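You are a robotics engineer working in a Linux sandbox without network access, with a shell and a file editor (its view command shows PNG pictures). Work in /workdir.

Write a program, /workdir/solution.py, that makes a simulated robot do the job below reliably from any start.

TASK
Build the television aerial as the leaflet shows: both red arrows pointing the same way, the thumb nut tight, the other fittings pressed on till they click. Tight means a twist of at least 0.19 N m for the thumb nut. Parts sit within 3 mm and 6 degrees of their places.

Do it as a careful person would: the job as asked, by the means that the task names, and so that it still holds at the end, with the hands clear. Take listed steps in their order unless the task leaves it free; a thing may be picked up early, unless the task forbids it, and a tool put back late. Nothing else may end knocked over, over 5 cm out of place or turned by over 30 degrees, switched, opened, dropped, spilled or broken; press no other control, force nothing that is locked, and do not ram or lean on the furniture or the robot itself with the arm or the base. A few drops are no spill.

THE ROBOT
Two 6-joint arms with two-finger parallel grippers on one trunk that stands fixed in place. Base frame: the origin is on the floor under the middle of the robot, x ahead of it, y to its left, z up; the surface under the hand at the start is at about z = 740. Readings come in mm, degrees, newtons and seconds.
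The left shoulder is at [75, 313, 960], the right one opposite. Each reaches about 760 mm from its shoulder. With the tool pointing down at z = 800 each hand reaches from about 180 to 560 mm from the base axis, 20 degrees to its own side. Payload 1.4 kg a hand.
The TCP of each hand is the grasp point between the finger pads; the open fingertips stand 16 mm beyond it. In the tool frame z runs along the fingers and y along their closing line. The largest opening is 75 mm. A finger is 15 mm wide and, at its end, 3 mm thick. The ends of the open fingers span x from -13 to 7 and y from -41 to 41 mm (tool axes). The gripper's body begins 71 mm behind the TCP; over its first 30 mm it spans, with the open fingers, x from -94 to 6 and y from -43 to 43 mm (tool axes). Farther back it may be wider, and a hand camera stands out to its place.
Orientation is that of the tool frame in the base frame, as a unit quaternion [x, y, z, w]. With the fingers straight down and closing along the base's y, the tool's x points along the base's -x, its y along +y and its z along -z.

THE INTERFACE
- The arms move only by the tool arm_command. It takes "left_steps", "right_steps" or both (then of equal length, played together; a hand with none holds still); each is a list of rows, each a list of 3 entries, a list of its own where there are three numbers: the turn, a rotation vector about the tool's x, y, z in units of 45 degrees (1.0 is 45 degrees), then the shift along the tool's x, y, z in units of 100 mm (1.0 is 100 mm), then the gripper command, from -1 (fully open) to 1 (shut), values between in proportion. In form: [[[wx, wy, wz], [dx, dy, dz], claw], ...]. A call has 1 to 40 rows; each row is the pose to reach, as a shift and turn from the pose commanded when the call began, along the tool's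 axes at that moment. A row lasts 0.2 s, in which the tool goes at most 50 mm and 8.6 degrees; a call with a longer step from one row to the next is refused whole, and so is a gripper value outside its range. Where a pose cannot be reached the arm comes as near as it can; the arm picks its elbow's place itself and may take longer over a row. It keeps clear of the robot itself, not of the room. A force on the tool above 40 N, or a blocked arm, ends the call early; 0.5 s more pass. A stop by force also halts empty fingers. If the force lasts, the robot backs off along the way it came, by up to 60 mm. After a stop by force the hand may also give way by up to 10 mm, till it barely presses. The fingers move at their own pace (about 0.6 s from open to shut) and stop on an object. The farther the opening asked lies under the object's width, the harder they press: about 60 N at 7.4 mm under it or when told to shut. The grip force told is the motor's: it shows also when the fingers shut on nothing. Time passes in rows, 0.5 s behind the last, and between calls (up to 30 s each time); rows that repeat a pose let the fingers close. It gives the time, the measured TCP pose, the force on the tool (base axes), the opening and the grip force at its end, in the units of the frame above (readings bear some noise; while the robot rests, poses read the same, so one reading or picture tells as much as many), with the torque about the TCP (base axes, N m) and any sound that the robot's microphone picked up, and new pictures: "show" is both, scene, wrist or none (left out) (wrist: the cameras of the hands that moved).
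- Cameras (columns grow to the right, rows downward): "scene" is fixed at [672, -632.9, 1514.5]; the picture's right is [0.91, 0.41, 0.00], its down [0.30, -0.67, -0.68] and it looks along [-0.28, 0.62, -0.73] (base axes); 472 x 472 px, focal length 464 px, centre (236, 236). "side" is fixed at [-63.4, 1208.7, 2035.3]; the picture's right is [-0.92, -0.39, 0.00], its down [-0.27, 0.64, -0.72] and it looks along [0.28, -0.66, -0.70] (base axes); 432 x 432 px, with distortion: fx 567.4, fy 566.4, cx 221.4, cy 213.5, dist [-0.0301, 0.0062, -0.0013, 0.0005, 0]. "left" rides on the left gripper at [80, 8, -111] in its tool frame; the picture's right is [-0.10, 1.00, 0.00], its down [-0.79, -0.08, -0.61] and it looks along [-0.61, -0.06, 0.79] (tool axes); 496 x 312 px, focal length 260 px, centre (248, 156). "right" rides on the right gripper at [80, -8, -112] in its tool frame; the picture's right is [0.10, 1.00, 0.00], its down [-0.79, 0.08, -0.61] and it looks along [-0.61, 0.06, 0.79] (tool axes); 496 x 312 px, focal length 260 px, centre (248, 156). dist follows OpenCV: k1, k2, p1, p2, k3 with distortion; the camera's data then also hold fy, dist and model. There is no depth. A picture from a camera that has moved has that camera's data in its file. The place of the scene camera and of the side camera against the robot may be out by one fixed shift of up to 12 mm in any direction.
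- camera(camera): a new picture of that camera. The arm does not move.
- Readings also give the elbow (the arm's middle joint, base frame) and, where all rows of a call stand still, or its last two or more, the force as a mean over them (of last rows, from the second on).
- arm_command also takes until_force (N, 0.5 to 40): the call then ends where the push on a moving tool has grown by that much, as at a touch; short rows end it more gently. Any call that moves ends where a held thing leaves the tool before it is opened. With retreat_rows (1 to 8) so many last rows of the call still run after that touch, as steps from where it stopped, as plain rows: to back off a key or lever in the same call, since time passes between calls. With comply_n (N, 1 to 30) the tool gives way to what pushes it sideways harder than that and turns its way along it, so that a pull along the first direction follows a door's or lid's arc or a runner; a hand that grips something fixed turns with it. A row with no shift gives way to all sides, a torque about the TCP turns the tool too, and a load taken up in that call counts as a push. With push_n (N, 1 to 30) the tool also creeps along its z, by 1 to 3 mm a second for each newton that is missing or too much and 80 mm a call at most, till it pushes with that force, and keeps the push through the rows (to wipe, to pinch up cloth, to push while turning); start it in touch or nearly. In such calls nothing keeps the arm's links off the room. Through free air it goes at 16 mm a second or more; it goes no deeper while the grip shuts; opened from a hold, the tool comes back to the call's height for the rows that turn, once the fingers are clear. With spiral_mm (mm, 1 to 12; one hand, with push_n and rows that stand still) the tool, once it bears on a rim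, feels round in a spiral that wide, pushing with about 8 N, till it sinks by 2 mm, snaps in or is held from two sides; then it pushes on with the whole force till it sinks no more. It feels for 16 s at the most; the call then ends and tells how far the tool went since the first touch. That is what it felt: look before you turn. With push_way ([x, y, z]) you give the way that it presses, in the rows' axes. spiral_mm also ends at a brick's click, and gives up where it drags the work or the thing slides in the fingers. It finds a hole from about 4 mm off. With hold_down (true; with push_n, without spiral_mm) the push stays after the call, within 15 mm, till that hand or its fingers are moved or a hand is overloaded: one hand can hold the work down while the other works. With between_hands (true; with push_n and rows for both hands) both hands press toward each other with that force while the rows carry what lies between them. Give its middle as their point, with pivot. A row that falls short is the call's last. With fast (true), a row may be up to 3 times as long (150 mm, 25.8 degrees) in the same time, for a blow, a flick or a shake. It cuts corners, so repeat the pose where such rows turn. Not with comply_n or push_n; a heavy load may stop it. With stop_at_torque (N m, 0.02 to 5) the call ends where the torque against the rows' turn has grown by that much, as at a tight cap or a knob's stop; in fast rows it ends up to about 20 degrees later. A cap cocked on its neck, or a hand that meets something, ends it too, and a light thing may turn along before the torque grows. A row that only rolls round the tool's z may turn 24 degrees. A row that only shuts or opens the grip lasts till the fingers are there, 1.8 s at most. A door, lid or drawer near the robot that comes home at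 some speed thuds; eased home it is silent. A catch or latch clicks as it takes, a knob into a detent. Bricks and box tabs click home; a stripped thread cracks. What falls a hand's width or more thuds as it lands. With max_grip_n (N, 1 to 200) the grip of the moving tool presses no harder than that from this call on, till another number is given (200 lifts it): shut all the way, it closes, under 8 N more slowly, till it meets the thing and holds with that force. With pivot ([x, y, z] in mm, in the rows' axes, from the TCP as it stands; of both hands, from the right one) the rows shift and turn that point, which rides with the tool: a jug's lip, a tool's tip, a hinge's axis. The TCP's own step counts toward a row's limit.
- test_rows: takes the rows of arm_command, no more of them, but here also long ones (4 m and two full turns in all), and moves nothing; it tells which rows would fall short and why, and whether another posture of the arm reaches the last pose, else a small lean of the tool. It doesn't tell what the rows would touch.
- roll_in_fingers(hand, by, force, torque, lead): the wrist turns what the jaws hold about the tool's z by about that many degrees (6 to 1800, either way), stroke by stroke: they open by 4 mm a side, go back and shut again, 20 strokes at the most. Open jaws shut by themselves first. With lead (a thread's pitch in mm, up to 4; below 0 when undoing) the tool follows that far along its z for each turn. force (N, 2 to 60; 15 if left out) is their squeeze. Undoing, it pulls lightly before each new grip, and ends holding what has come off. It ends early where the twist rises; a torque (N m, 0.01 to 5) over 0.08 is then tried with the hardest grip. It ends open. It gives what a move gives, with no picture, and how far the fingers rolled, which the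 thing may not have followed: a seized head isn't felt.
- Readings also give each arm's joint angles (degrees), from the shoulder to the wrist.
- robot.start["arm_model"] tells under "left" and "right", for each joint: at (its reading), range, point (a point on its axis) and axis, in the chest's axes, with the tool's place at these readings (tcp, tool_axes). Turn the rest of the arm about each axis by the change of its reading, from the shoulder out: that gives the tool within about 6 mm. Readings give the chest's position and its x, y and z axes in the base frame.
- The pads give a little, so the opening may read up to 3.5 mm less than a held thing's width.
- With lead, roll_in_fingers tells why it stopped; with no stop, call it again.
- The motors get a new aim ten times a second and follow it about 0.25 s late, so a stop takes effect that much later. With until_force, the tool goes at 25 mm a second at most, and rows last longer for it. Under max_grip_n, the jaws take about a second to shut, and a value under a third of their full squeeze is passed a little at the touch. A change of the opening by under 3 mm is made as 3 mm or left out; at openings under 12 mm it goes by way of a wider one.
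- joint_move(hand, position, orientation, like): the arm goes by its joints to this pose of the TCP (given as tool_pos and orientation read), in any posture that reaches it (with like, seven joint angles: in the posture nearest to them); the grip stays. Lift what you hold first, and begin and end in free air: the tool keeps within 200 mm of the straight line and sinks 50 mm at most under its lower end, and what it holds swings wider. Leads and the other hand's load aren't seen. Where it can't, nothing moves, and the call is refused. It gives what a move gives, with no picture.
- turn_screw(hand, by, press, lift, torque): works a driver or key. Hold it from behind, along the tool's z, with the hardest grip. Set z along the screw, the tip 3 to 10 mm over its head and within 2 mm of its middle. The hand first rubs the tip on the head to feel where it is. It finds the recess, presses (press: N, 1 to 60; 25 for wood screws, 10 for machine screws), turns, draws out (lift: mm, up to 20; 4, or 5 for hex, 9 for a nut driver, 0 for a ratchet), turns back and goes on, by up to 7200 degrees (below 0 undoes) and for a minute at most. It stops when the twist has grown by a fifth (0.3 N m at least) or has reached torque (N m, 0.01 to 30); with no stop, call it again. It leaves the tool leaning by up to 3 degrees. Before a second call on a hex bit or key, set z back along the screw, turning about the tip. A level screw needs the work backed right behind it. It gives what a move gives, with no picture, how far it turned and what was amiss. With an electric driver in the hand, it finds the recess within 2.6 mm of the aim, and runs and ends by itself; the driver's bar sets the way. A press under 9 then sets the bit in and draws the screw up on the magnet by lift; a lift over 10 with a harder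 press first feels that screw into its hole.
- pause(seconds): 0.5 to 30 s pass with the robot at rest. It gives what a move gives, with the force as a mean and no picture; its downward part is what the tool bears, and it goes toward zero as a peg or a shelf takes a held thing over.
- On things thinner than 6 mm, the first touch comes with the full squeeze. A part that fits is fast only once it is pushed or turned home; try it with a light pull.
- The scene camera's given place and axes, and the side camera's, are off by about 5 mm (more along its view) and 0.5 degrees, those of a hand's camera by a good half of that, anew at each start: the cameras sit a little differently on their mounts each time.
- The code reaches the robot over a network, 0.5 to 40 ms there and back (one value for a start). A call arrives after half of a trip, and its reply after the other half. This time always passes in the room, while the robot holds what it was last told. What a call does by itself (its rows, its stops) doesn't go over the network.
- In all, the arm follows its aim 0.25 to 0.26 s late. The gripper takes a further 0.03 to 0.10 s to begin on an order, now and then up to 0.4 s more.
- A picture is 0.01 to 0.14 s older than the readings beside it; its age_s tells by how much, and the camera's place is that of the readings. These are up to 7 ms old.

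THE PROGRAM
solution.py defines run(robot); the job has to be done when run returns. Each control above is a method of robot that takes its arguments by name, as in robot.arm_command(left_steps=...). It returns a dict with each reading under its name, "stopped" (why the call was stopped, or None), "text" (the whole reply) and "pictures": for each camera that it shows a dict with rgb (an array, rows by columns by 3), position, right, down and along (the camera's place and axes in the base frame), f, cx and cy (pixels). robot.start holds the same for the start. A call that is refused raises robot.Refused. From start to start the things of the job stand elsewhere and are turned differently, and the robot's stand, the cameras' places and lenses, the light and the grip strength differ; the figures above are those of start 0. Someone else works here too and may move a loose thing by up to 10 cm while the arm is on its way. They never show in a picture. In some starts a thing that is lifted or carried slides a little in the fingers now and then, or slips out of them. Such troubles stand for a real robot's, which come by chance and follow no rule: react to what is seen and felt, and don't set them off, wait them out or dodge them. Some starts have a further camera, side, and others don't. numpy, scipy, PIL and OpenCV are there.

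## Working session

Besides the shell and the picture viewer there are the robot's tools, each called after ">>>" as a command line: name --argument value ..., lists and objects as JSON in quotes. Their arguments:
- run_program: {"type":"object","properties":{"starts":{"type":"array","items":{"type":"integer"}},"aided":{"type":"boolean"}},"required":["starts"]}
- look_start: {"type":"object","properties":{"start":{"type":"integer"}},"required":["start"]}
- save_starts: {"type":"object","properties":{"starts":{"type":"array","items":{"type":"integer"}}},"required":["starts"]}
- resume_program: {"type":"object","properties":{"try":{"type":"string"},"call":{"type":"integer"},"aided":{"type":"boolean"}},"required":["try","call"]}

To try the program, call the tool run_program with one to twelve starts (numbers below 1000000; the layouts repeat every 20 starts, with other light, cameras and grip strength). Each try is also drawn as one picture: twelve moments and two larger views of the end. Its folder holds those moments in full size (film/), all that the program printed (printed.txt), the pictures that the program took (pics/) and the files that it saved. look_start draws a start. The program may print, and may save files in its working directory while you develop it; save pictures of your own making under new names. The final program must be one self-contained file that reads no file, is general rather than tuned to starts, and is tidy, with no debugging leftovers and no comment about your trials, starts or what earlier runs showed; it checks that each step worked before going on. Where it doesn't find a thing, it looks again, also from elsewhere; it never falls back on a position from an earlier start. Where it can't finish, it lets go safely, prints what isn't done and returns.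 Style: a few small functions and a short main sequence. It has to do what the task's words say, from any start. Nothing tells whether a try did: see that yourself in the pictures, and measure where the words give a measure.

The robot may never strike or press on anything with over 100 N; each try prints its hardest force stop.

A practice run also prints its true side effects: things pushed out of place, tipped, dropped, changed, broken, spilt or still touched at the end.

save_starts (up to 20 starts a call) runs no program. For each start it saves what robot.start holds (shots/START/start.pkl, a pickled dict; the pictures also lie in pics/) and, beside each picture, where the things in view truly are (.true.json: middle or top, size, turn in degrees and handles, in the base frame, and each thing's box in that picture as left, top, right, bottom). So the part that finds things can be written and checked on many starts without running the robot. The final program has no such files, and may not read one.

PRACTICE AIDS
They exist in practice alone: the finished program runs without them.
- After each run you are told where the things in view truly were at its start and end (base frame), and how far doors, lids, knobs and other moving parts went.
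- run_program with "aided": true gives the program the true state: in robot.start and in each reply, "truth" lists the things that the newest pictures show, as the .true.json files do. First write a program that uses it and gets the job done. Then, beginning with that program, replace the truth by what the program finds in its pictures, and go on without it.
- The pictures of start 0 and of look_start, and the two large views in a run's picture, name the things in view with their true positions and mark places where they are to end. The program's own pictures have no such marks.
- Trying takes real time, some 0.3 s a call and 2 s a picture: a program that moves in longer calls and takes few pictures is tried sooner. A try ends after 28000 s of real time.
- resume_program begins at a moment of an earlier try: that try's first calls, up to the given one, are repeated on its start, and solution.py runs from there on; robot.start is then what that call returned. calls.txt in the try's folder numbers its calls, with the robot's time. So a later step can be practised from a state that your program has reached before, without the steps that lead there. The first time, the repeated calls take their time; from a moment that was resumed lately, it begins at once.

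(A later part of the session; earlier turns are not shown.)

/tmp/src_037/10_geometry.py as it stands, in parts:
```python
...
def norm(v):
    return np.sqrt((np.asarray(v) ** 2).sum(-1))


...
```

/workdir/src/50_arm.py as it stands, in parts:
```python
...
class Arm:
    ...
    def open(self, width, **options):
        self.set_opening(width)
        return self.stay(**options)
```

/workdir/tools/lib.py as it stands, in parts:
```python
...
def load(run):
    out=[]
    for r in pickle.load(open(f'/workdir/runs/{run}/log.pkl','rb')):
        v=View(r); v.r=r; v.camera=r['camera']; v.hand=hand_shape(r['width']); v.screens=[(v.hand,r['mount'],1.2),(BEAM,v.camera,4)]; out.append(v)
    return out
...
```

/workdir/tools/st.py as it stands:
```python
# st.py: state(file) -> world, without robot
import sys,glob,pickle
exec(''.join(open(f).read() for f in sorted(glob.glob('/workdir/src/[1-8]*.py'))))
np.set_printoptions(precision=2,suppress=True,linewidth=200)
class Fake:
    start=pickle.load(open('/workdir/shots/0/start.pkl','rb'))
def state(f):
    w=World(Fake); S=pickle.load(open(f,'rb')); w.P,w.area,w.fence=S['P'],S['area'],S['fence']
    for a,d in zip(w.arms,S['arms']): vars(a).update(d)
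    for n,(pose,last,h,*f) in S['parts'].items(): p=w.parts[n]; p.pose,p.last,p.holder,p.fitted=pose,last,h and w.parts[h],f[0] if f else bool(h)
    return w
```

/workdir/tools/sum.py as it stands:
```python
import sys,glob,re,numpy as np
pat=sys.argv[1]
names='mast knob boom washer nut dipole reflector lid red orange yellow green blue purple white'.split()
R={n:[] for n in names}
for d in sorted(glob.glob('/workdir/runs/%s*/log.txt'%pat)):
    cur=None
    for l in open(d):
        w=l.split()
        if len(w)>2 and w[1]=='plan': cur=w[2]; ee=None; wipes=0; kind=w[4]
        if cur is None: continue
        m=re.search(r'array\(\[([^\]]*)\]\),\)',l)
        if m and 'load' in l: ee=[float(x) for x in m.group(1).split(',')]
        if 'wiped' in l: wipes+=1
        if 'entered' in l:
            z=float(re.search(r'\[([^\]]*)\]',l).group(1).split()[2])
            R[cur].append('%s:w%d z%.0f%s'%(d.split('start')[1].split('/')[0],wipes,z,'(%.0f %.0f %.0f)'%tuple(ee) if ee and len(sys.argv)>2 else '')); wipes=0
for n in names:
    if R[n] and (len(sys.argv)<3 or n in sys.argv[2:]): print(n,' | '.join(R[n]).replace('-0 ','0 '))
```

```bash
cd /workdir && ./seg 27 "SITS yellow" "XX" 190 | grep -v "load\|above" | head -60
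```

```text
1123.0 SITS yellow(415 80 883 y104 t1) T(416 77 882 y-77 t0 z870) [-0.09 -0.13 0.3 -0.04 0.13 -0.21]
1138.3 examine True green(476 290 760 y-7 t0) T(477 286 760 y-8 t0 z748) #159 q0.64 lead2.08 odds2.1 n2
1138.3 plan green left final 14 [30 30] [-3 48 86 46 10 94] [-25 33 82 58 -6 -39] cpu0.2
1147.3 see #160 foot0.67 gree0.63
1148.8 see #161 foot0.58 gree0.59
1152.6 hold 13.1 [0.4 0.4 0.9] [0 0 -0.08 -0.13 -0 -0 ]
1168.7 wiped [0.49 0.43 2.63 -0.08 0.15 -0.08] [0 -0.4 2.2]
1180.4 pressed False [0.78 0.08 2.86 -2.29 1.77 0.28]
1180.4 entered [0.78 0.08 2.86 -2.29 1.77 0.28] [0.5 -1.1 0.2]
1189.3 confirm False #167 foot0.74 boom0.53 gree0.20 [-0 0 2 0 0 0]
1189.3 TROUBLE the green isn't where it was green(407 115 885 y104 t1) T(290 69 754 y107 t167 z726)
1214.7 examine True green(288 72 752 y108 t168) T(290 69 754 y107 t167 z726) #171 q0.68 lead3.03 odds3.0 n2
1214.7 plan green right ('stage' array([428 -393 761]) np.float64(0.0)) 20 [36 36] [53 32 126 -11 -25 -51] [-36 44 110 30 -36 82] cpu2.8
1224.5 TROUBLE no free way for the right arm green(288 72 752 y108 t168) T(290 69 754 y107 t167 z726)
1243.1 examine True green(289 72 752 y108 t168) T(290 69 754 y107 t167 z726) #173 q0.70 lead3.10 odds3.0 n2
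1243.1 plan green left ('stage' array([514 329 761]) np.float64(0.0)) 20 [36 36] [-36 26 160 -52 19 33] [17 69 55 64 26 -71] cpu1.8
1256.2 TROUBLE the green isn't where it was green(289 72 752 y108 t168) T(290 69 754 y107 t167 z726)
1269.4 examine True green(288 71 752 y108 t168) T(290 69 754 y107 t167 z726) #176 q0.64 lead4.34 odds3.7 n2
1269.4 plan green right ('stage' array([384 -401 761]) np.float64(0.0)) 20 [36 36] [49 33 131 -22 -34 -52] [-29 56 82 66 -14 28] cpu3.0
1277.5 TROUBLE no free way for the right arm green(288 71 752 y108 t168) T(290 69 754 y107 t167 z726)
1296.7 examine True green(288 72 752 y108 t168) T(290 69 754 y107 t167 z726) #178 q0.70 lead3.08 odds3.0 n2
1296.7 plan green right ('stage' array([428 -393 761]) np.float64(0.0)) 20 [36 36] [54 32 126 -12 -25 -51] [-36 44 110 30 -36 82] cpu2.7
1306.5 TROUBLE no free way for the right arm green(288 72 752 y108 t168) T(290 69 754 y107 t167 z726)
1325.2 examine True green(288 72 752 y108 t168) T(290 69 754 y107 t167 z726) #180 q0.70 lead2.99 odds3.0 n2
1325.2 plan green left ('stage' array([514 305 761]) np.float64(0.0)) 20 [36 36] [-41 21 154 -34 11 32] [-15 71 56 63 -35 72] cpu2.4
1339.0 see #181 foot0.64 gree0.60
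1340.7 see #182 foot0.55 gree0.58
1344.5 hold 18.8 [0.2 0 -0.7] [1.49 0 0.27 0 0.38 0 ]
1381.8 examine True green(518 312 755 y158 t90) T(520 307 755 y89 t90 z748) #187 q0.53 lead2.44 odds3.1 n3
1381.8 plan green left ('stage' array([368 344 750]) np.float64(1.0)) 20 [36 36] [16 69 53 65 23 -72] [28 31 127 19 51 87] cpu0.6
1387.8 see #188 gree0.46
1389.2 see #189 gree0.45
1393.0 hold 19.0 [-1.1 -1.1 0.6] [0.17 -0 -0.35 -0 -0.08 -0 ]
1422.9 examine True green(367 343 760 y119 t0) T(369 339 760 y120 t0 z748) #194 q0.57 lead3.26 odds2.8 n3
1422.9 plan green left final 14 [30 30] [7 25 130 6 -8 -21] [-28 26 94 46 -13 -40] cpu0.1
1427.0 see #195 gree0.63
1428.5 see #196 gree0.62
1432.2 hold 13.1 [0 -0.6 0.6] [0 0.07 -1.08 0.16 -0 0 ]
1448.5 wiped [-0.51 -0.15 4.07 -0.34 0.12 0.02] [0.2 -0.8 3.9]
1460.3 pressed False [1.2 -0.76 4.48 -0.38 -0.32 0.11]
1461.8 rim [1.46 0.19 11.29] -> [1.45 0.77 12.92] [0.4 0.7 -0.3]
1473.4 wiped [0.05 -2.53 6.07 -0.44 0.25 -0.02] [3.5 -2 1.3]
1477.9 rim [-0.13 -0.04 11.29] -> [-0.11 0.3 12.21] [0.5 -0.4 -0.3]
1486.6 wiped [-0.08 0.66 5.86 -0.37 0.31 0 ] [-0.3 0.7 3.6]
1488.4 rim [0.16 1.82 10.33] -> [0.14 1.89 10.64] [-0.1 0 -0.9]
1498.1 wiped [0.01 -0.92 5.86 -0.57 0.48 -0.03] [-1.3 -0.1 2.9]
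1503.3 rim [0.48 -0.07 10.05] -> [0.49 0.2 11.05] [0.5 0.2 0.8]
1511.8 wiped [0.56 -2.6 1.17 -0.66 -0.13 -0.04] [-0.5 -0.7 1.4]
1517.1 ! left None ['heard: snap'] False [0.5 0.2 12 ] 13.1
1518.4 pressed True [-0.17 -1.79 0.31 -0.18 -0.01 -0.33]
1518.4 entered [-0.17 -1.79 0.31 -0.18 -0.01 -0.33] [3.1 -1.3 2.3]
1521.3 confirm True #202 foot0.81 mast0.80 boom0.73 gree0.66 [0.06 -0.18 -0.08 -0.17 -0.07 -0.49]
1521.3 SITS green(407 115 883 y103 t1) T(408 111 882 y103 t0 z870) [0.06 -0.18 -0.08 -0.17 -0.07 -0.49]
1544.5 examine True blue(285 340 747 y175 t90) T(289 334 753 y172 t125 z740) #205 q0.48 lead1.37 odds0.0 n3
1544.5 TROUBLE no way was found to move the blue blue(285 340 747 y175 t90) T(289 334 753 y172 t125 z740)
1563.0 examine True blue(286 340 753 y-6 t55) T(289 334 753 y172 t125 z740) #208 q0.50 lead1.25 odds0.0 n3
1563.0 TROUBLE no way was found to move the blue blue(286 340 753 y-6 t55) T(289 334 753 y172 t125 z740)
1584.4 examine True blue(286 340 753 y175 t122) T(289 334 753 y172 t125 z740) #211 q0.53 lead2.92 odds2.7 n3
1584.4 TROUBLE no way was found to move the blue blue(286 340 753 y175 t122) T(289 334 753 y172 t125 z740)
1603.6 examine True blue(286 339 754 y172 t126) T(289 334 753 y172 t125 z740) #214 q0.55 lead4.96 odds6.5 n3
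```

```bash
cd /workdir && ./seg 27 "1152.6" "1189.3" 170; cat tools/calls.py | head -30; python tools/calls.py 27 1162 1184; python tools/sum.py 039 | cut -c1-200
```

```text
1152.6 hold 13.1 [0.4 0.4 0.9] [0 0 -0.08 -0.13 -0 -0 ]
1155.1 load #162 foot0.57 gree0.50 [-0.19 -0.05 -0.5 -0.77 0.44 -0.63] 13.1
1161.5 load #163 foot0.78 mast0.48 boom0.74 gree0.41 [-0.2 -1.63 -2.92 2.27 0.25 -0.28] 13.1 E[3.3 0.8 -3.1]
1163.4 load #164 foot0.77 mast0.62 boom0.73 gree0.62 [-0.25 -1.54 -3.02 2.81 0.38 -0.28] 13.1 E[3.2 0.1 -2.3]
1165.9 above [0.46 0.04 -0.85 0.13 0.03 -0.07] [-0.09 -0.04 -0.13 0.11 -0.13 -0.15]
1168.7 wiped [0.49 0.43 2.63 -0.08 0.15 -0.08] [0 -0.4 2.2]
1180.4 pressed False [0.78 0.08 2.86 -2.29 1.77 0.28]
1180.4 entered [0.78 0.08 2.86 -2.29 1.77 0.28] [0.5 -1.1 0.2]
1189.3 confirm False #167 foot0.74 boom0.53 gree0.20 [-0 0 2 0 0 0]
# calls.py START t0 t1 : the calls in a time window with commanded and read joints
exec(open('/workdir/tools/st.py').read())
run=sorted(glob.glob('/workdir/runs/*_start%s'%sys.argv[1]))[-1]; tape=pickle.load(open(run+'/tape.pkl','rb'))
W=[(float(a),float(b)) for a,b in zip(sys.argv[2::2],sys.argv[3::2])]
def pose(r,h):
    x=np.array(r[h+'_orientation'],float); return shift(r[h+'_tool_pos'])@turn(unit(x[:3]),2*np.degrees(np.arctan2(norm(x[:3]),x[3])))
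np.set_printoptions(precision=1)
for i,(n,k,r) in enumerate(tape):
    if n=='arm_command' and any(a<=r['t']<=b for a,b in W):
        h='left' if 'left_steps' in k else 'right'; rows=k[h+'_steps']
        print(i,r['t'],h[0],len(rows),inverse(h,pose(r,h)),np.array(r[h+'_tool_pos']).round(),np.array(r[h+'_ft_force']),r[h+'_width'],r['stopped'] or '',*[l[:230] for l in r['text'].split('\n') if not l.startswith(('t:','left_','right_','chest','truth','pic')) and len(l)>3 and ('reach' in l or 'heard' in l or 'short' in l)])
504 1163.4 l 4 [-25.7  30.5  82.3  62.5  -4.5 -43.5] [405. 115. 903.] [ 1.  -1.  -0.5] 13.1 
505 1165.0 l 3 [-26.2  30.2  83.4  61.3  -5.6 -43.2] [405. 115. 900.] [ 1.1 -0.5 -0.3] 13.1 
506 1165.9 l 2 [-25.9  30.   83.8  61.1  -5.3 -43.1] [404. 117. 900.] [ 0.4 -1.1  0.4] 13.1 
507 1168.7 l 11 [-26.   29.9  85.4  59.4  -5.4 -43.1] [404. 117. 894.] [ 0.  -0.4  2.2] 13.1 
508 1169.6 l 2 [-26.   29.8  85.4  59.4  -5.4 -43.1] [404. 117. 894.] [ 1.4 -1.1  2.2] 13.1 
509 1171.0 l 4 [-26.   29.8  85.5  59.4  -5.5 -43.2] [403. 117. 894.] [0.7 0.  7.7] 13.1 
510 1172.3 l 4 [-26.   29.4  86.2  58.8  -5.6 -43.3] [403. 117. 893.] [ 0.5 -0.1 12.1] 13.1 
511 1173.7 l 4 [-26.   29.   86.9  58.1  -5.6 -43.2] [403. 118. 893.] [ 0.5 -0.9 12.3] 13.1 
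512 1175.0 l 4 [-26.1  28.5  87.7  57.3  -5.8 -43.4] [403. 118. 893.] [-0.1 -0.6 14.7] 13.1 
513 1176.4 l 4 [-26.   28.3  88.1  56.9  -5.7 -43.4] [402. 118. 892.] [-0.1  0.2 17. ] 13.1 
514 1177.7 l 4 [-26.   27.8  88.9  56.2  -5.9 -43.6] [402. 118. 892.] [ 0.   0.1 19.2] 13.1 
515 1179.1 l 4 [-26.   27.5  89.5  55.7  -5.9 -43.5] [402. 119. 892.] [-1.6 -0.3 21. ] 13.1 
516 1180.4 l 4 [-26.   27.   89.7  55.1  -5.6 -43.5] [403. 117. 894.] [ 0.5 -1.1  0.2] 13.1 
517 1181.4 l 1 [-26.   27.1  89.7  55.1  -5.6 -43.5] [403. 117. 894.] [-0.4  0.5 -0.6] 30.0 
518 1183.3 l 7 [-27.2  23.4  85.   63.4  -5.6 -44.4] [391. 114. 937.] [0.1 0.3 0.2] 30.0 
mast 26:w1 z-1 | 27:w1 z0 | 29:w2 z0 | 30:w1 z2 | 31:w1 z1 | 32:w1 z0 | 33:w1 z1 | 34:w1 z1
knob 26:w1 z0 | 27:w1 z0 | 29:w1 z-2 | 30:w1 z0 | 31:w1 z0 | 32:w1 z-1 | 33:w2 z0 | 34:w2 z0
boom 26:w1 z0 | 27:w2 z0 | 29:w2 z0 | 30:w1 z0 | 31:w1 z3 | 32:w1 z0 | 34:w1 z-1
washer 26:w1 z0 | 27:w1 z0 | 29:w1 z0 | 30:w1 z0 | 31:w1 z1 | 32:w1 z0 | 34:w1 z-2
dipole 26:w1 z0 | 27:w1 z0 | 29:w1 z0 | 30:w1 z0 | 31:w1 z-1 | 32:w1 z0 | 34:w1 z-0
reflector 26:w1 z2 | 27:w1 z1 | 29:w2 z0 | 30:w2 z0 | 31:w1 z0 | 32:w1 z1 | 34:w1 z1
lid 26:w2 z0 | 27:w1 z-2 | 29:w1 z0 | 30:w1 z-3 | 31:w1 z0 | 32:w1 z0 | 34:w1 z-2
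red 26:w2 z-1 | 27:w1 z-1 | 29:w2 z0 | 30:w1 z-2 | 31:w1 z0 | 32:w3 z0 | 34:w1 z-0
orange 26:w1 z-2 | 27:w1 z-2 | 29:w1 z-1 | 30:w1 z-1 | 31:w1 z-1 | 32:w1 z-1 | 34:w1 z-1
yellow 27:w1 z-1 | 29:w1 z-2 | 30:w1 z-1 | 31:w2 z-1 | 32:w1 z-1 | 34:w1 z-1
green 27:w1 z3 | 27:w5 z0 | 29:w1 z-2 | 30:w1 z-2 | 31:w2 z-1 | 32:w2 z-1 | 34:w1 z-1
blue 29:w1 z-2 | 30:w1 z0 | 31:w2 z-1 | 32:w1 z-2 | 34:w1 z-2
purple 29:w1 z-2 | 30:w1 z-2 | 31:w1 z-1 | 32:w1 z-1 | 34:w1 z-1
white 29:w2 z0 | 31:w1 z0 | 32:w1 z-1 | 34:w1 z-0
```

```bash
cd /workdir && ./seg 31 "plan knob" "SITS knob" 150 | grep -v "see\|above"; ./seg 31 "plan lid" "SITS lid" 150 | grep -v "see\|above"; ./seg 29 "plan lid" "SITS lid" 130 | grep -v " see\|above" | head -48
```

```text
 178.9 plan knob right final 23.2 [39.2 39.2] [-12 32 118 31 0 -11] [29 57 66 58 -0 84] cpu0.1
 186.6 hold 22.2 [1.1 0.5 2.6] [-1 0 -0.39 0 0.04 0 ]
 189.2 load #31 knob0.79 [-0.05 -0.13 0.36 -0.82 2.4 -0.01] 22.2
 193.7 load #32 foot0.80 knob0.78 [-0.01 -0.06 0.37 -0.29 2.16 -0.04] 22.2 E[0.8 -0.7 -1.2]
 195.4 load #33 foot0.95 knob0.68 [0.04 -0.03 0.46 -0.15 1.97 0.02] 22.2 E[0.5 -0.6 -1.3]
 199.7 wiped [0.1 0.55 7.93 -0.09 0.09 0 ] [1.6 0.3 3.4]
 211.8 pressed False [1.97 -0.71 -0.08 -2.31 0.45 0.01]
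 211.8 entered [1.97 -0.71 -0.08 -2.31 0.45 0.01] [-4.9 -3.7 6 ]
 214.9 confirm True #34 foot0.88 knob0.80 [0.02 0.01 1.69 -0.34 0.27 0 ]
 214.9 TROUBLE the knob isn't home knob(464 -36 778 y80 t1) T(467 -39 778 y155 t0 z770)
 217.7 plan knob right final 23.2 [39.2 39.2] [33 55 68 58 10 88] [33 55 68 57 10 88] cpu0.4
 224.7 hold 22.2 [-1.1 -1.5 -0.4] [-0.14 -0.14 0.82 0.11 -0.11 0 ]
 230.0 ! right None ['heard: snap'] False [-0.7 -0.6 14.3] 22.2
 231.3 pressed True [0.53 1.37 0.64 -1.35 0.26 0 ]
 234.2 confirm True #37 foot0.88 knob0.81 [-0.11 0.02 0.49 -0.63 -0.03 -0 ]
 234.2 SITS knob(465 -36 777 y80 t0) T(467 -39 776 y155 t0 z768) [-0.11 0.02 0.49 -0.63 -0.03 -0 ]
 724.7 plan lid right final 47.8 [63.8 63.8] [-3 28 122 20 -1 -3] [30 35 74 65 -8 -48] cpu0.0
 733.6 hold 46.8 [-1.5 0 0.1] [-0.46 -0 0.16 -0 -0.03 0 ]
 736.1 load #101 foot0.51 lid0.51 [-0.44 0.1 -0.13 0.17 0.61 -0.06] 46.8
 743.8 load #102 foot0.79 boom0.76 dipo0.59 lid0.71 [-0.29 0.13 -0.13 0.38 -0.42 0.07] 46.8 E[0.1 1.4 -1.5]
 745.6 load #103 foot0.75 boom0.69 dipo0.47 lid0.74 [-0.26 0.13 -0.23 0.36 -0.51 0.05] 46.8 E[-0.1 0.7 -0.7]
 752.0 wiped [-1.45 0.72 0.48 0.3 0.43 -0.01] [1.5 0.1 3.7]
 764.0 pressed False [-0.82 0.17 -0.13 1.57 0.75 0.13]
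 764.0 entered [-0.82 0.17 -0.13 1.57 0.75 0.13] [-0.4 -0.6 3.2]
 767.1 confirm True #104 foot0.64 boom0.72 dipo0.68 lid0.91 [0.1 -0.23 2.16 0.04 -0.13 -0.29]
 767.1 TROUBLE the lid isn't home lid(440 -100 898 y78 t1) T(441 -102 898 y78 t0 z891)
 770.0 plan lid right final 47.8 [63.8 63.8] [33 42 63 75 -1 -46] [33 42 64 75 -1 -46] cpu0.1
 777.4 hold 47.2 [-1 -1.6 0 ] [0.23 -0 0.87 -0 -0.08 0 ]
 788.1 pressed False [-0.61 -1.25 1.39 0.62 2.63 -0.7 ]
 790.8 fast True [-1.32 -1.24 1.72 0.81 3.05 -0.7 ] T(442 -102 898 y78 t1 z891)
 793.6 confirm True #107 foot0.72 boom0.68 dipo0.50 lid0.76 [-0.16 -0 -0.33 0.07 1.29 -0.4 ]
 793.6 SITS lid(440 -100 896 y78 t2) T(441 -102 898 y78 t0 z891) [-0.16 -0 -0.33 0.07 1.29 -0.4 ]
 692.5 plan lid right final 47.8 [63.8 63.8] [-27 25 129 26 0 46] [40 12 107 60 -1 -10] cpu0.1
 703.1 hold 46.9 [0.2 -0.7 0.4] [-0.41 0 1.6 0 0.18 -0 ]
 705.6 load #87 lid0.84 [0.53 0.05 -0.26 0.12 -0.48 0.08] 46.9
 713.7 load #88 foot0.75 boom0.62 dipo0.61 lid0.79 [0.67 0.1 -0.15 0.43 -0.66 -0 ] 46.9 E[-0.9 -0.2 -1.5]
 715.5 load #89 foot0.76 boom0.69 dipo0.57 lid0.80 [0.66 0.16 -0.05 0.69 -0.74 -0.15] 46.9 E[-1  0.1 -1 ]
 719.8 wiped [0.07 1.01 0.91 -0.13 0.12 0.1 ] [1.2 2 5.5]
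 731.4 pressed False [-0.15 1.01 0.56 -0.69 0 -0.15]
 732.9 rim [0.37 1.38 7.62] -> [0.59 1.47 10.24] [-1.4 -0.5 0.2]
 741.6 wiped [0.24 0.61 3.18 0.54 0.34 0.18] [1.4 1.5 6 ]
 752.1 pressed False [0.03 0.18 3.48 0.48 0.49 0.18]
 754.3 load #90 foot0.77 boom0.76 dipo0.59 lid0.73 [1.28 0.22 1.06 0.8 -0.71 -0.25] 46.9 E[-1.5 -0.6 -0.3]
 756.7 rim [-0.49 -0.23 7.41] -> [-0.29 -0.23 8.11] [0.2 -0.2 0.7]
 765.1 wiped [0.52 0.79 2.98 0.54 0.77 -0.01] [-0.6 -0.6 5 ]
 775.6 pressed False [0.52 0.48 3.4 0.73 0.93 0.14]
 777.0 rim [1.2 0.96 9.2 ] -> [1.2 0.96 9.2 ] [1.3 1.2 -0.6]
 788.8 wiped [0.43 -1.57 4.37 -0.27 0.41 -0.09] [1.9 0.5 6.3]
 799.3 pressed False [1.29 -4.06 4.97 -0.97 0.5 -0.08]
 801.5 load #91 foot0.75 boom0.65 dipo0.60 lid0.76 [1.48 0.24 1.26 0.89 -0.77 -0.34] 46.9 E[-1.2 -1.1 0 ]
 804.1 rim [-0.37 0.27 8.87] -> [-0.55 0.29 8.15] [0.6 0.2 -0.6]
 812.5 wiped [0.37 -0.26 2.43 -0.03 0.23 -0.18] [0.2 -0.3 1.4]
 823.0 pressed False [0.38 1.79 1.59 1.59 -0.02 -0.11]
 824.5 rim [-0.81 0.99 9.31] -> [-0.84 0.9 10.81] [0.7 0.5 0.8]
 835.8 wiped [-1.98 0.8 5.02 0.3 0.71 0.02] [-0.6 -0.3 5.3]
 838.4 load #92 foot0.73 boom0.74 dipo0.61 lid0.75 [1.43 0.29 1.22 1 -1.09 -0.45] 46.9 E[-0.8 -0.6 -0.2]
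 839.7 rim [0.17 0.57 8.51] -> [-0.01 0.59 7.09] [1 1.2 0 ]
 849.1 wiped [0.29 -1 2.19 0.28 0.59 -0.07] [-1.1 -2.2 3.5]
 859.6 pressed False [0.36 0 2.16 0.99 0.26 0.02]
 861.1 rim [1.18 -0.86 9.34] -> [1.13 -0.89 10.28] [0.2 -0.7 -1 ]
 871.8 wiped [1.07 -1.32 4.05 -0.67 0.54 -0.16] [1.5 -0.4 6.4]
 882.3 pressed False [1.16 -0.88 4.41 -1.27 0.83 -0.41]
 884.6 load #93 foot0.75 boom0.75 dipo0.59 lid0.72 [1.37 0.3 0.93 1.08 -1.06 -0.48] 46.9 E[-1.1 -0.9 -0.2]
 888.0 rim [-0.05 -0.13 7.73] -> [-0.16 -0.13 7.42] [0.4 -1 -0.9]
 896.4 wiped [0.58 1.87 2.54 0.11 0.33 -0.37] [0.7 1.6 3.8]
 906.9 pressed False [0.63 1.16 1.83 0.11 0.33 -0.27]
 906.9 TROUBLE the lid doesn't go in lid(269 -124 898 y-130 t1) T(272 -123 898 y-129 t1 z891)
 916.1 load #94 lid0.89 [1.17 0.25 0.68 0.9 -0.42 -0.33] 46.9
 939.6 examine True lid(390 -313 755 y-178 t0) T(395 -311 757 y-178 t11 z747) #97 q0.54 lead4.44 odds0.0 n3
 939.6 plan lid right final 47.8 [63.8 63.8] [-3 31 116 23 -1 -5] [39 4 116 51 -2 -11] cpu0.1
 950.2 hold 47.0 [0.4 -0.6 0.8] [-0.26 0 0.12 0 0.02 0 ]
 952.6 load #100 lid0.51 [-0.07 -0.17 -0.08 -0.44 -0.01 -0.75] 47.0
 958.2 load #101 foot0.86 boom0.85 dipo0.49 lid0.50 [-0.22 -0.3 -0.26 -0.52 0.25 -0.68] 46.9 E[-1.4 -0.8 -2.2]
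 960.2 load #102 foot0.86 boom0.81 dipo0.54 lid0.67 [0.1 -0.29 -0.19 -0.35 0.39 -0.92] 46.9 E[-2.6 -1.1 -2.6]
 961.6 load #103 foot0.83 boom0.84 dipo0.53 lid0.79 [0.1 -0.19 -0.12 -0.14 0.5 -1.18] 46.9 E[-1.8 -1.3 -2.3]
 968.5 wiped [-2.17 0.6 4.47 0.36 0.9 -0.23] [0.4 -0.6 7.2]
 970.5 rim [-2.77 0.21 10.99] -> [-3.06 0.22 10.14] [1.2 0.5 0.6]
 980.0 wiped [0.9 0.84 1.44 0.4 0.15 -0.26] [-0.2 1 1.3]
 990.5 pressed False [1.91 0.52 1.41 0.07 0.8 -0.44]
 993.0 load #104 foot0.84 boom0.82 dipo0.56 lid0.31 [-0.38 -0.17 -0.45 -0.01 0.81 -1.27] 46.9 E[-1.5 -1.6 -3 ]
```

```bash
cd /workdir && cat > tools/clicks.py <<'E'
import sys,glob,re,collections
R=collections.defaultdict(list)
for d in sorted(sum((glob.glob('/workdir/runs/%s*/log.txt'%p) for p in sys.argv[1:]),[])):
    cur=None
    for l in open(d):
        w=l.split()
        if len(w)>2 and w[1]=='plan': cur=w[2] if w[2] in 'mast knob dipole reflector lid white'.split() else 'rod'
        if 'snap' in l: R[cur].append(round(float(re.findall(r'\[([^\]]*)\]',l)[-1].split()[2])))
        if 'pressed False' in l and cur!='rod' and 0: R[cur].append(-1)
for k,v in R.items(): print(k,sorted(v))
E
python tools/clicks.py 036 037 039; ./seg 29 "993.0" "SITS lid" 130 | grep "TROUBLE\|plan\|snap\|entered\|SITS\|pressed" | tail -14; ./seg 32 "plan mast" "SITS knob" 150 | grep -v "above" | head -30
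```

```text
mast [12, 12, 14, 14, 14, 14, 14, 14, 14, 14, 15, 15, 15, 16, 16, 16, 16, 16, 16, 17, 17]
knob [0, 1, 2, 11, 12, 12, 13, 13, 13, 14, 14, 14, 14, 14, 14, 14, 15, 15, 15, 16, 16]
dipole [14, 15, 15, 16, 16, 16, 16, 16, 17, 17, 17, 17, 17, 17, 17, 18, 18, 18]
reflector [12, 12, 13, 14, 14, 14, 14, 15, 15, 15, 15, 15, 15, 15, 15]
lid [8, 8, 9, 10, 10, 10, 10, 10, 11, 11, 11, 15, 19]
rod [5, 5, 5, 6, 9, 9, 11, 11, 11, 12, 12, 12, 12, 12, 13, 13, 13, 13, 13, 13, 13, 13, 13, 13, 13, 13, 13, 14, 14, 14, 14, 14, 14, 14, 14, 14, 14, 14, 14, 14, 14, 14, 14, 14, 14, 14, 14, 14, 14, 14, 14, 14, 14, 15, 15, 15, 15, 15, 15, 15, 15, 15, 15, 15, 15, 15, 15, 15, 15, 15, 15, 15, 16, 16, 16, 16, 16, 20]
white [11, 12, 13, 13, 13, 14, 14, 14, 14, 15, 16]
1287.7 pressed False [-0.62 -1.36 4.18 0.77 0.91 0.51]
1314.3 pressed False [1.25 -0.79 3.81 0.63 2.19 -0.91]
1335.2 pressed False [3.38 -4.07 2.33 -2.84 0.31 1.8 ]
1361.2 pressed False [0.3 4.18 4.44 0.56 0.3 0.3 ]
1361.2 TROUBLE the lid doesn't go in lid(276 -129 901 y-127 t1) T(274 -132 907 y-126 t40 z891)
1379.8 plan lid right final 47.8 [63.8 63.8] [-6 45 96 49 -0 2] [41 22 97 71 2 -12] cpu0.2
1433.3 pressed False [2.78 -2.05 3.46 1.1 -0.98 -0.81]
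1465.6 pressed False [-0.68 -1.86 2.68 -4.43 -0.39 0.74]
1491.2 TROUBLE something is in the way of the lid lid(282 -124 902 y-126 t2) T(285 -123 902 y-126 t1 z895)
1514.6 plan lid right final 47.8 [63.8 63.8] [3 39 104 37 0 2] [39 13 107 60 -1 -14] cpu0.2
1543.3 ! right None ['heard: snap'] False [1.4 -0.3 8.7] 46.9
1544.6 pressed True [0.55 0.18 0.12 0.09 -0.14 0.07]
1544.6 entered [0.55 0.18 0.12 0.09 -0.14 0.07] [1.1 -0.3 0.2]
1547.5 SITS lid(275 -128 896 y53 t1) T(277 -126 896 y-126 t0 z890) [-0.09 -0.05 -0.48 0.11 1.22 -0.12]
 63.6 plan mast right final 24.6 [40.6 40.6] [19 27 105 58 -3 19] [47 54 58 67 10 -100] cpu0.2
 66.5 see #15 foot0.66 mast0.65
 68.0 see #16 foot0.63 mast0.77
 72.0 hold 24.1 [-0.3 -0.1 0 ] [0 -0.71 0.06 0.03 -0 0 ]
 74.6 load #17 foot0.72 mast0.50 [0.2 -0.74 0.88 -0.52 -0.13 -0.05] 24.1
 81.2 load #18 foot0.76 mast0.65 [0.21 -0.29 1.25 -0.33 -0.14 0.07] 24.1 E[0.6 0.2 -0.6]
 82.9 load #19 foot0.77 mast0.66 [0.23 -0.13 1.52 -0.31 -0.17 0.16] 24.1 E[0.6 -0  -1.1]
 90.0 wiped [0.43 0.03 15.42 0.16 0.09 -0.2 ] [-0.8 0.5 0.4]
 99.1 ! right None ['heard: snap'] False [0.4 1.2 14.9] 24.1
 100.4 pressed True [-1.04 -0.13 -0.42 -0.36 0.25 0.07]
 100.4 entered [-1.04 -0.13 -0.42 -0.36 0.25 0.07] [0.3 -0.6 -0.1]
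 103.2 confirm True #20 foot0.75 mast0.65 [-0.07 -0.05 0.08 0.34 0.24 -0.09]
 103.2 SITS mast(450 12 815 y57 t1) T(452 12 815 y56 t0 z748) [-0.07 -0.05 0.08 0.34 0.24 -0.09]
 103.2 place [449.48 11.68 56.82] [390 10 66] cpu13
 128.4 see #21 foot0.91 mast0.84
 130.0 see #22 foot0.90 mast0.85
 143.9 see #23 foot0.92 mast0.84
 143.9 slid left [449.48 11.68 56.82] [390 10 66] slant20 foot(398 13 759 y68 t0) T(401 13 759 y68 t0 z740)
 151.6 examine True knob(326 -375 756 y0 t0) T(325 -374 756 y153 t0 z748) #24 q0.80 lead3.49 odds1.5 n1
 151.6 plan knob right final 23.2 [39.2 39.2] [-13 29 122 29 0 -13] [31 42 94 45 -0 98] cpu0.1
 154.2 see #25 knob0.73
 155.6 see #26 knob0.75
 159.2 hold 22.4 [-0.6 0.6 0.9] [0.28 0 0.25 0 0.14 0 ]
 161.8 load #27 knob0.80 [-0.18 -0.13 0.06 -0.59 1.91 0 ] 22.4
 166.2 load #28 foot0.79 knob0.74 [-0.19 -0.09 0.12 -0.32 1.71 0 ] 22.4 E[0.9 -1.1 -0.9]
 167.9 load #29 foot0.92 knob0.67 [-0.2 -0.07 0.21 -0.16 1.58 -0 ] 22.4 E[0.8 -1.6 -1.1]
 172.1 wiped [0.02 -0.07 8.33 0.26 0.13 -0 ] [-0.5 -0.3 2 ]
 178.7 ! right None ['heard: snap'] False [-0.6 1.3 15.1] 22.4
 180.0 pressed True [1.09 -0.04 -0.63 0.67 -0.27 0 ]
 180.0 entered [1.09 -0.04 -0.63 0.67 -0.27 0 ] [0.2 1 -0.8]
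```

```bash
cd /workdir && cat > /tmp/lid.py <<'E'
import pickle,sys,numpy as np
for run in sys.argv[1:]:
    tape=pickle.load(open('/workdir/runs/%s/tape.pkl'%run,'rb')); out=[]
    for n,k,r in tape:
        T={t['name']:t for t in r.get('truth') or []}
        if 'dipole lid' in T and 'loop dipole' in T:
            a,b=T['dipole lid'],T['loop dipole']; d=np.subtract(a['centre'],b['centre'])
            if np.linalg.norm(d)<21 and b['centre'][2]>860:
                y=np.radians(b['yaw']); s='(%.0f %.0f %.0f y%d t%d b%d)'%(d[0]*np.cos(y)+d[1]*np.sin(y),-d[0]*np.sin(y)+d[1]*np.cos(y),d[2],(a['yaw']-b['yaw']+90)%180-90,a['tilt'],a['foot_top_z'][0]-b['foot_top_z'][1])
                if not out or out[-1][1]!=s: out.append((r['t'],s))
    print(run,*['%d%s'%o for o in out[:7]])
print(a,b)
E
python /tmp/lid.py 039_start2[679] 039_start26 039_start27 039_start29 039_start30 039_start31 039_start32 039_start34 2>&1 | tail -9 | cut -c1-420 || true; python /tmp/lid.py 039_start26 039_start27 039_start29 039_start30 039_start31 039_start32 039_start34 | cut -c1-520
```

```text
Traceback (most recent call last):
  File "/tmp/lid.py", line 3, in <module>
    tape=pickle.load(open('/workdir/runs/%s/tape.pkl'%run,'rb')); out=[]
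                     ~~~~^^^^^^^^^^^^^^^^^^^^^^^^^^^^^^^^^^^^^^
FileNotFoundError: [Errno 2] No such file or directory: '/workdir/runs/039_start2[679]/tape.pkl'
039_start26 694(0 -1 20 y1 t0 b2) 700(-2 0 18 y0 t1 b-1) 705(-3 -0 18 y0 t1 b-1) 708(-4 1 18 y0 t1 b-1) 710(-4 1 18 y0 t1 b0) 723(-0 0 16 y1 t1 b-3) 725(-0 0 15 y1 t0 b-3)
039_start27 785(2 -1 20 y1 t2 b1) 789(0 0 16 y1 t2 b-3) 790(0 0 16 y0 t2 b-3) 791(0 0 15 y1 t2 b-4) 793(0 0 15 y0 t2 b-5) 794(0 0 15 y0 t2 b-4) 795(0 0 15 y1 t0 b-4)
039_start29 719(-0 0 16 y0 t1 b-3) 720(-0 0 17 y0 t1 b-2) 722(-0 0 16 y0 t1 b-3) 724(-0 0 15 y0 t1 b-3) 726(-0 0 15 y0 t1 b-4) 728(-0 0 16 y0 t1 b-4) 731(-0 0 16 y0 t1 b-3)
039_start30 697(0 -0 16 y0 t3 b-3) 699(0 -0 15 y0 t2 b-5) 700(0 -0 15 y0 t2 b-4) 701(0 -0 15 y0 t0 b-4) 1077(0 -0 15 y0 t0 b-5) 1079(0 -0 15 y0 t0 b-4)
039_start31 752(-0 0 16 y0 t2 b-3) 760(-0 0 16 y0 t2 b-4) 762(0 -1 15 y0 t2 b-4) 764(0 -1 16 y0 t2 b-4) 765(-0 0 16 y-1 t0 b-3) 782(-0 0 16 y-1 t1 b-3) 786(-0 0 15 y-1 t1 b-4)
039_start32 811(-0 0 16 y0 t1 b-3) 813(-0 0 15 y0 t1 b-3) 815(-0 0 15 y0 t1 b-4) 817(-0 0 15 y0 t0 b-4) 866(-0 0 14 y0 t0 b-4) 871(-0 0 15 y0 t0 b-4) 982(-0 1 15 y0 t0 b-4)
039_start34 721(0 0 20 y0 t1 b1) 725(-1 -0 16 y0 t1 b-3) 727(0 0 15 y0 t1 b-4) 730(0 0 14 y0 t1 b-5) 731(-1 -0 15 y0 t1 b-4) 732(0 0 15 y0 t0 b-4) 778(-1 -0 15 y0 t0 b-4)
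{'name': 'dipole lid', 'centre': [455.0, -101.0, 897.0], 'size': [36.0, 48.0, 13.0], 'yaw': 80.0, 'tilt': 0, 'foot_top_z': [890.0, 903.0]} {'name': 'loop dipole', 'centre': [455.0, -101.0, 882.0], 'size': [36.0, 221.0, 24.0], 'yaw': 80.0, 'tilt': 0, 'foot_top_z': [870.0, 894.0]}
```

```bash
cd /workdir && for d in runs/03[679]*; do awk -v d=$d '/plan lid/{f=1; s=$5" "$6; sub(/.*final/,"",$0); p=$0} f&&/ hold /{h=$0; sub(/.*\] \[/,"[",h)} f&&/ load /{l=$0; sub(/.*lid0\.[0-9]+/,"",l)} f&&/pressed/{print substr(d,6), $3, p, l; f=0}' $d/log.txt; done | sed 's/  */ /g; s/\[ /[/g; s/(array(//; s/cpu.\..//; s/\. / /g; s/\[[0-9.]*, [0-9.]*\]//' | cut -c1-170; python tools/show.py 3 170 29:lid,dipole:89 31:lid,dipole:103 30:lid,dipole:88 2>&1 | tail -1; sed -n 1,40p tools/show.py
```

```text
036_start24 True 47.8  [24 19 141 3 9 27.] [42 20 99 43 -8 -21.]  [-1.05 0.12 0.62 0.99 0.16 -0.17] 47.0 [-1.6, 0.4, 0.3]),)
036_start25 True 47.8  [-5 21 133 16 0 4.] [38 27 87 58 -6 -28.]  [0.03 -0.09 -0.31 -0.46 1.04 -0.18] 46.8 [1 , -0.8, 0.7]),)
037_start20 True 47.8  [-11 37 108 35 0 61.] [36 36 75 70 -1 -26.]  [0.89 0.14 0.04 0.03 -1.18 -0.53] 46.9 [-0.1, -0.3, -0.5]),)
037_start21 True 47.8  [5 38 103 29 1 5.] [27 41 64 70 -8 -51.]  [0.38 0.14 0.2 0.22 0.53 -0.04] 46.9 [0.5, -0.8, -0.2]),)
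037_start22 False 47.8  [8 32 117 23 2 8.] [37 37 71 63 -6 -28.]  [0.12 -0.19 -0.29 -0.65 -0.8 -0.83] 47.0 [0.9, -0.4, -0.2]),)
037_start22 True 47.8  [35 27 87 49 -11 -29.] [35 27 87 49 -11 -29.]  [0.12 -0.19 -0.29 -0.65 -0.8 -0.83] 47.0 [0.9, -0.4, -0.2]),)
037_start23 True 47.8  [-0 32 114 28 -9 -60.] [36 8 112 51 -4 -17.]  [0.76 0.02 -1.59 0.19 -1.75 -0.37] 47.0 [-0.1, 0.2, 0 ]),)
037_start28 True 47.8  [14 22 132 26 0 -31.] [47 22 93 65 -1 -43.]  [-0.66 -0.05 -0.36 -0.3 0.9 -0.33] 46.9 [1.5, -0.4, -0.7]),)
039_start26 False 47.8  [13 28 122 23 -6 -42.] [44 29 84 58 -5 -21.]  [0.81 0.08 -0.43 0.28 0.05 -0.22] 46.9 [0.3, -1.1, 0.6]),)
039_start27 True 47.8  [-22 33 112 26 -5 -32.] [30 40 64 74 -10 -74.]  [1.27 -0.03 -1.68 -0.23 -1.66 -0.12] 46.9 [1.2, 0.1, -2.2]),)
039_start29 False 47.8  [-27 25 129 26 0 46.] [40 12 107 60 -1 -10.]  [0.66 0.16 -0.05 0.69 -0.74 -0.15] 46.9 [-1 , 0.1, -1 ]),)
039_start29 False 47.8  [-3 31 116 23 -1 -5.] [39 4 116 51 -2 -11.]  [0.1 -0.19 -0.12 -0.14 0.5 -1.18] 46.9 [-1.8, -1.3, -2.3]),)
039_start29 False 47.8  [-6 24 129 7 -2 -5.] [37 -4 125 41 -5 -14.]  [-12.76 1.11 1.66 0.94 30.17 -0.93] 46.8 [2.5, 4.6, -5.1]),)
039_start29 False 47.8  [-6 45 96 49 -0 2.] [41 22 97 71 2 -12.]  [-0.89 -0.04 2.74 -0.32 16.26 -0.11] 47.0 [-1.6, 1 , -1.3]),)
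039_start29 True 47.8  [3 39 104 37 0 2.] [39 13 107 60 -1 -14.]  [0.43 -0.09 -0.89 -0.36 -0.89 -0.1 ] 46.9 [-0.7, 0.2, -0.5]),)
039_start30 True 47.8  [-30 39 111 46 -12 36.] [40 42 68 72 19 -85.]  [-1 0.15 -3.15 1.69 2.82 0.04] 47.0 [-0.8, -0.6, -4.6]),)
039_start31 False 47.8  [-3 28 122 20 -1 -3.] [30 35 74 65 -8 -48.]  [-0.26 0.13 -0.23 0.36 -0.51 0.05] 46.8 [-0.1, 0.7, -0.7]),)
039_start31 False 47.8  [33 42 63 75 -1 -46.] [33 42 64 75 -1 -46.]  [-0.26 0.13 -0.23 0.36 -0.51 0.05] 46.8 [-0.1, 0.7, -0.7]),)
039_start32 True 47.8  [7 25 128 27 -0 -79.] [37 28 85 67 -1 -31.]  [-0.83 -0.02 -0.67 0.16 1.47 0.13] 46.9 [0.7, -0.8, -0.1]),)
039_start34 True 47.8  [-4 28 123 19 -1 -3.] [28 40 67 69 -9 -51.]  [-0.08 -0.12 0.47 -0.37 0.63 0.01] 46.9 [0.9, 0.8, -1.3]),)
"""show.py start:part:idx,idx ... : crops with the outlines as they stood when each next picture was taken"""
exec(open('/workdir/tools/lib.py').read())
import sys
sys.path.insert(0,'/workdir/tools'); from replay import rdir
K=make_kit(); ims=[]; sc=float(sys.argv[1]); n=int(sys.argv[2])
for arg in sys.argv[3:]:
    s,names,idx=arg.split(':'); L=pickle.load(open(rdir(s)+'/log.pkl','rb')); names=names.split(',')
    for i in map(int,idx.split(',')):
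        r=dict(L[i]); r['rgb']=cv2.imdecode(r['rgb'],1); v=View(r); P=r.get('after') or r['poses']; cam=r.get('cam2',r['camera']); v.screen(hand_shape(r['width']),inv(r['mount']),1)
        items=[(K[m].shape,inv(cam)@P[m],((0,255,255),(255,255,0),(255,0,255))[k%3]) for k,m in enumerate(names) if m in P]
        for S,C,_ in items: v.screen(S,C,.3)
        c=v.pixels(apply(items[0][1],K[names[0]].middle)) if items and names[0] in P else v.size/2
        im=draw(v,items,sc,1.5,(c,(n,n)) if n else None); cv2.putText(im,'%s #%d'%(s,i),(3,12),0,.45,(255,255,255)); ims.append(im)
sheet(ims,min(len(ims),max(1,1250//ims[0].shape[1])))
```

View /workdir/v/a.png

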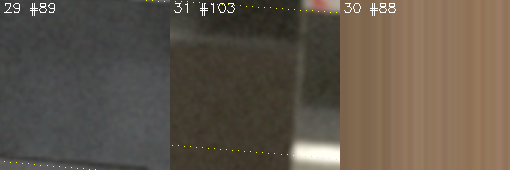

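```bash
cd /workdir && grep -n "def draw" -A12 tools/lib.py | head -16; python tools/show.py 3 600 29:lid,dipole:89 31:lid,dipole:103
```

```text
8:def draw(v,items,scale=3,g=1.6,box=None):
9-    im=cv2.resize(np.ascontiguousarray(v.rgb[:,:,::-1]),None,fx=scale,fy=scale,interpolation=cv2.INTER_CUBIC); im=(255*(im/255.)**(1/g)).astype(np.uint8)
10-    for shape,C,*col in items:
11-        P=v.outline(shape,C,2.)[0]
12-        for u in (v.pixels(apply(C,P))+.5)*scale-.5: cv2.circle(im,tuple(int(round(a)) for a in u),0,col[0] if col else (0,255,255),-1)
13-    if box is not None:
14-        (u,w),(a,b)=box; im=cv2.getRectSubPix(im,(a,b),(float(round((u+.5)*scale))+.5*((a+1)%2),float(round((w+.5)*scale))+.5*((b+1)%2)))
15-    return np.ascontiguousarray(im[::-1,::-1])
16-def sheet(ims,c,out='/workdir/v/a.png'):
17-    H=max(i.shape[0] for i in ims); W=max(i.shape[1] for i in ims); o=np.zeros((H*-(-len(ims)//c),W*c,3),np.uint8)
18-    for k,i in enumerate(ims): o[k//c*H:k//c*H+i.shape[0],k%c*W:k%c*W+i.shape[1]]=i
19-    cv2.imwrite(out,o)
20-def start_truth(s):
```

View /workdir/v/a.png

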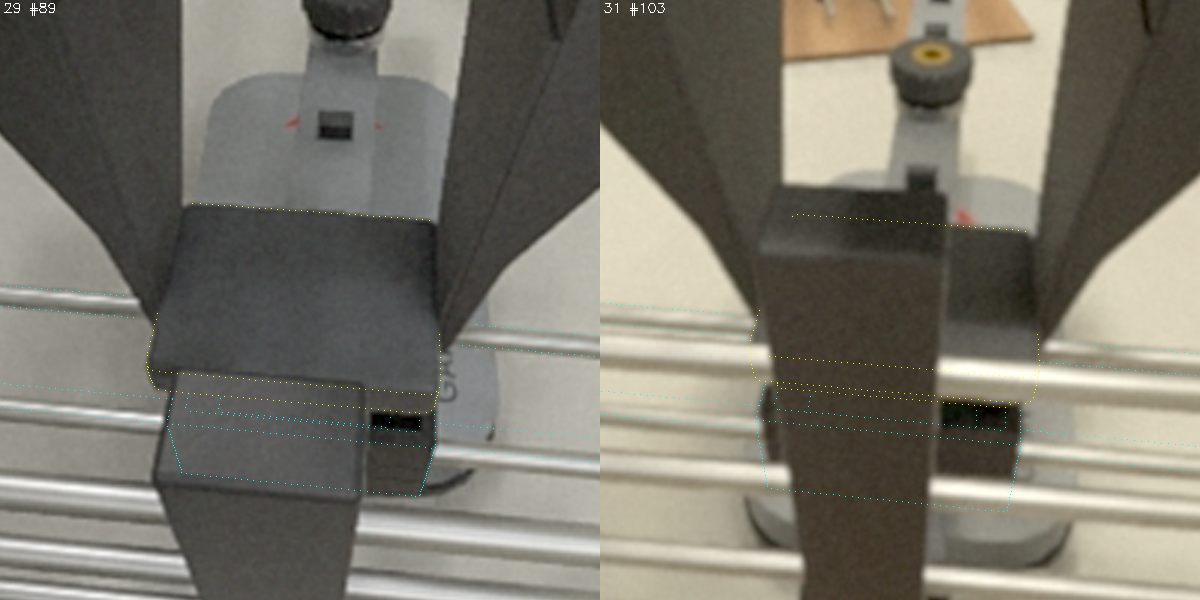

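```bash
cd /workdir && python tools/calls.py 31 760 765 209 212 | cut -c1-120; python tools/calls.py 29 728 732 | cut -c1-120; echo 'def run(robot):
    print(robot.start["right_ft_force"])' > solution.py
```

```text
80 209.2 r 4 [28.9 58.1 62.9 57.3  2.  81.1] [467. -32. 782.] [-1.9  0.  18.7] 22.2 
81 210.5 r 4 [29.  58.4 62.6 57.5  2.  81.1] [466. -32. 782.] [-0.2  0.1 22.6] 22.2 
82 211.8 r 4 [28.8 58.5 61.1 59.2  1.4 81. ] [467. -32. 788.] [-4.9 -3.7  6. ] 22.2 
374 760.1 r 4 [ 29.3  32.5  77.5  58.7  -9.8 -50.8] [440. -93. 910.] [-2.1 -1.4 15.7] 46.8 
375 761.4 r 4 [ 29.3  32.2  78.   58.3  -9.8 -50.9] [440. -93. 910.] [-0.5 -0.4 17.8] 46.8 
376 762.7 r 4 [ 29.3  32.1  78.6  57.8  -9.5 -50.9] [440. -94. 909.] [-0.3 -0.5 20.6] 47.2 
377 764.0 r 4 [ 29.2  31.6  78.2  58.1  -9.2 -50.8] [442. -95. 914.] [-0.4 -0.6  3.2] 46.8 
378 765.0 r 1 [ 29.2  31.6  78.5  57.9  -9.4 -50.8] [441. -95. 913.] [ 0.  -0.4  0.8] 64.0 
322 728.8 r 4 [ 39.5  13.5 106.2  61.6  -3.1  -8.8] [ 271. -123.  908.] [-0.3 -0.6 18.8] 46.9 
323 730.1 r 4 [ 39.5  13.5 106.3  61.5  -3.1  -8.8] [ 271. -123.  907.] [ 0.1  0.1 21.1] 46.9 
324 731.4 r 4 [ 39.4  13.2 106.1  61.9  -3.2  -8.8] [ 271. -124.  910.] [1.  0.7 2.8] 46.9 
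```

>>> resume_program --try "039_start29" --call 323

```text
start 29: the program ran to its end; ended at 730 s after 0 calls; force stops 0; side effects: ae dipole is still touched; ae lid is still touched; picture: runs/040_start29/film.png
truly, at the start (base frame, mm): aerial foot middle [390.0, 62.0, 759.0], turned 48.0 degrees; aerial boom middle [223.0, 26.0, 749.0], turned -94.0 degrees; thick washer middle [315.0, -284.0, 750.0], turned 101.0 degrees; aerial mast middle [288.0, -243.0, 815.0], turned -89.0 degrees; gain knob middle [197.0, -447.0, 748.0], turned 7.0 degrees; thumb nut middle [255.0, -306.0, 755.0], turned 127.0 degrees; reflector grid middle [464.0, -321.0, 797.0], turned 1.0 degrees; loop dipole middle [384.0, -322.0, 760.0], turned 1.0 degrees; dipole lid middle [306.0, -386.0, 754.0], turned 107.0 degrees; director rod middle [297.0, 341.0, 760.0], turned -3.0 degrees; director rod middle [491.0, 325.0, 752.0], turned -4.0 degrees; director rod middle [255.0, 343.0, 760.0], turned -3.0 degrees; director rod middle [381.0, 336.0, 760.0], turned -3.0 degrees; director rod middle [206.0, 383.0, 755.0], turned 44.0 degrees; director rod middle [425.0, 353.0, 755.0], turned 169.0 degrees; director rod middle [464.0, 332.0, 760.0], turned -3.0 degrees
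truly, at the end (base frame, mm): aerial foot middle [352.0, -23.0, 759.0], turned 54.0 degrees; aerial boom middle [354.0, -21.0, 867.0], turned 51.0 degrees; thick washer middle [352.0, -23.0, 872.0], turned -61.0 degrees; aerial mast middle [352.0, -23.0, 815.0], turned -126.0 degrees; gain knob middle [328.0, -82.0, 776.0], turned -95.0 degrees; thumb nut middle [352.0, -23.0, 882.0], turned 86.0 degrees; reflector grid middle [239.0, -161.0, 918.0], turned 51.0 degrees; loop dipole middle [271.0, -122.0, 881.0], turned -130.0 degrees; dipole lid middle [271.0, -122.0, 897.0], turned -130.0 degrees; director rod middle [297.0, 341.0, 760.0], turned -3.0 degrees; director rod middle [491.0, 325.0, 752.0], turned -4.0 degrees; director rod middle [255.0, 343.0, 760.0], turned -3.0 degrees; director rod middle [381.0, 336.0, 760.0], turned -3.0 degrees; director rod middle [206.0, 383.0, 755.0], turned 44.0 degrees; director rod middle [425.0, 353.0, 755.0], turned 169.0 degrees; director rod middle [464.0, 332.0, 760.0], turned -3.0 degrees
[0.9, -0.2, 21.9]
```

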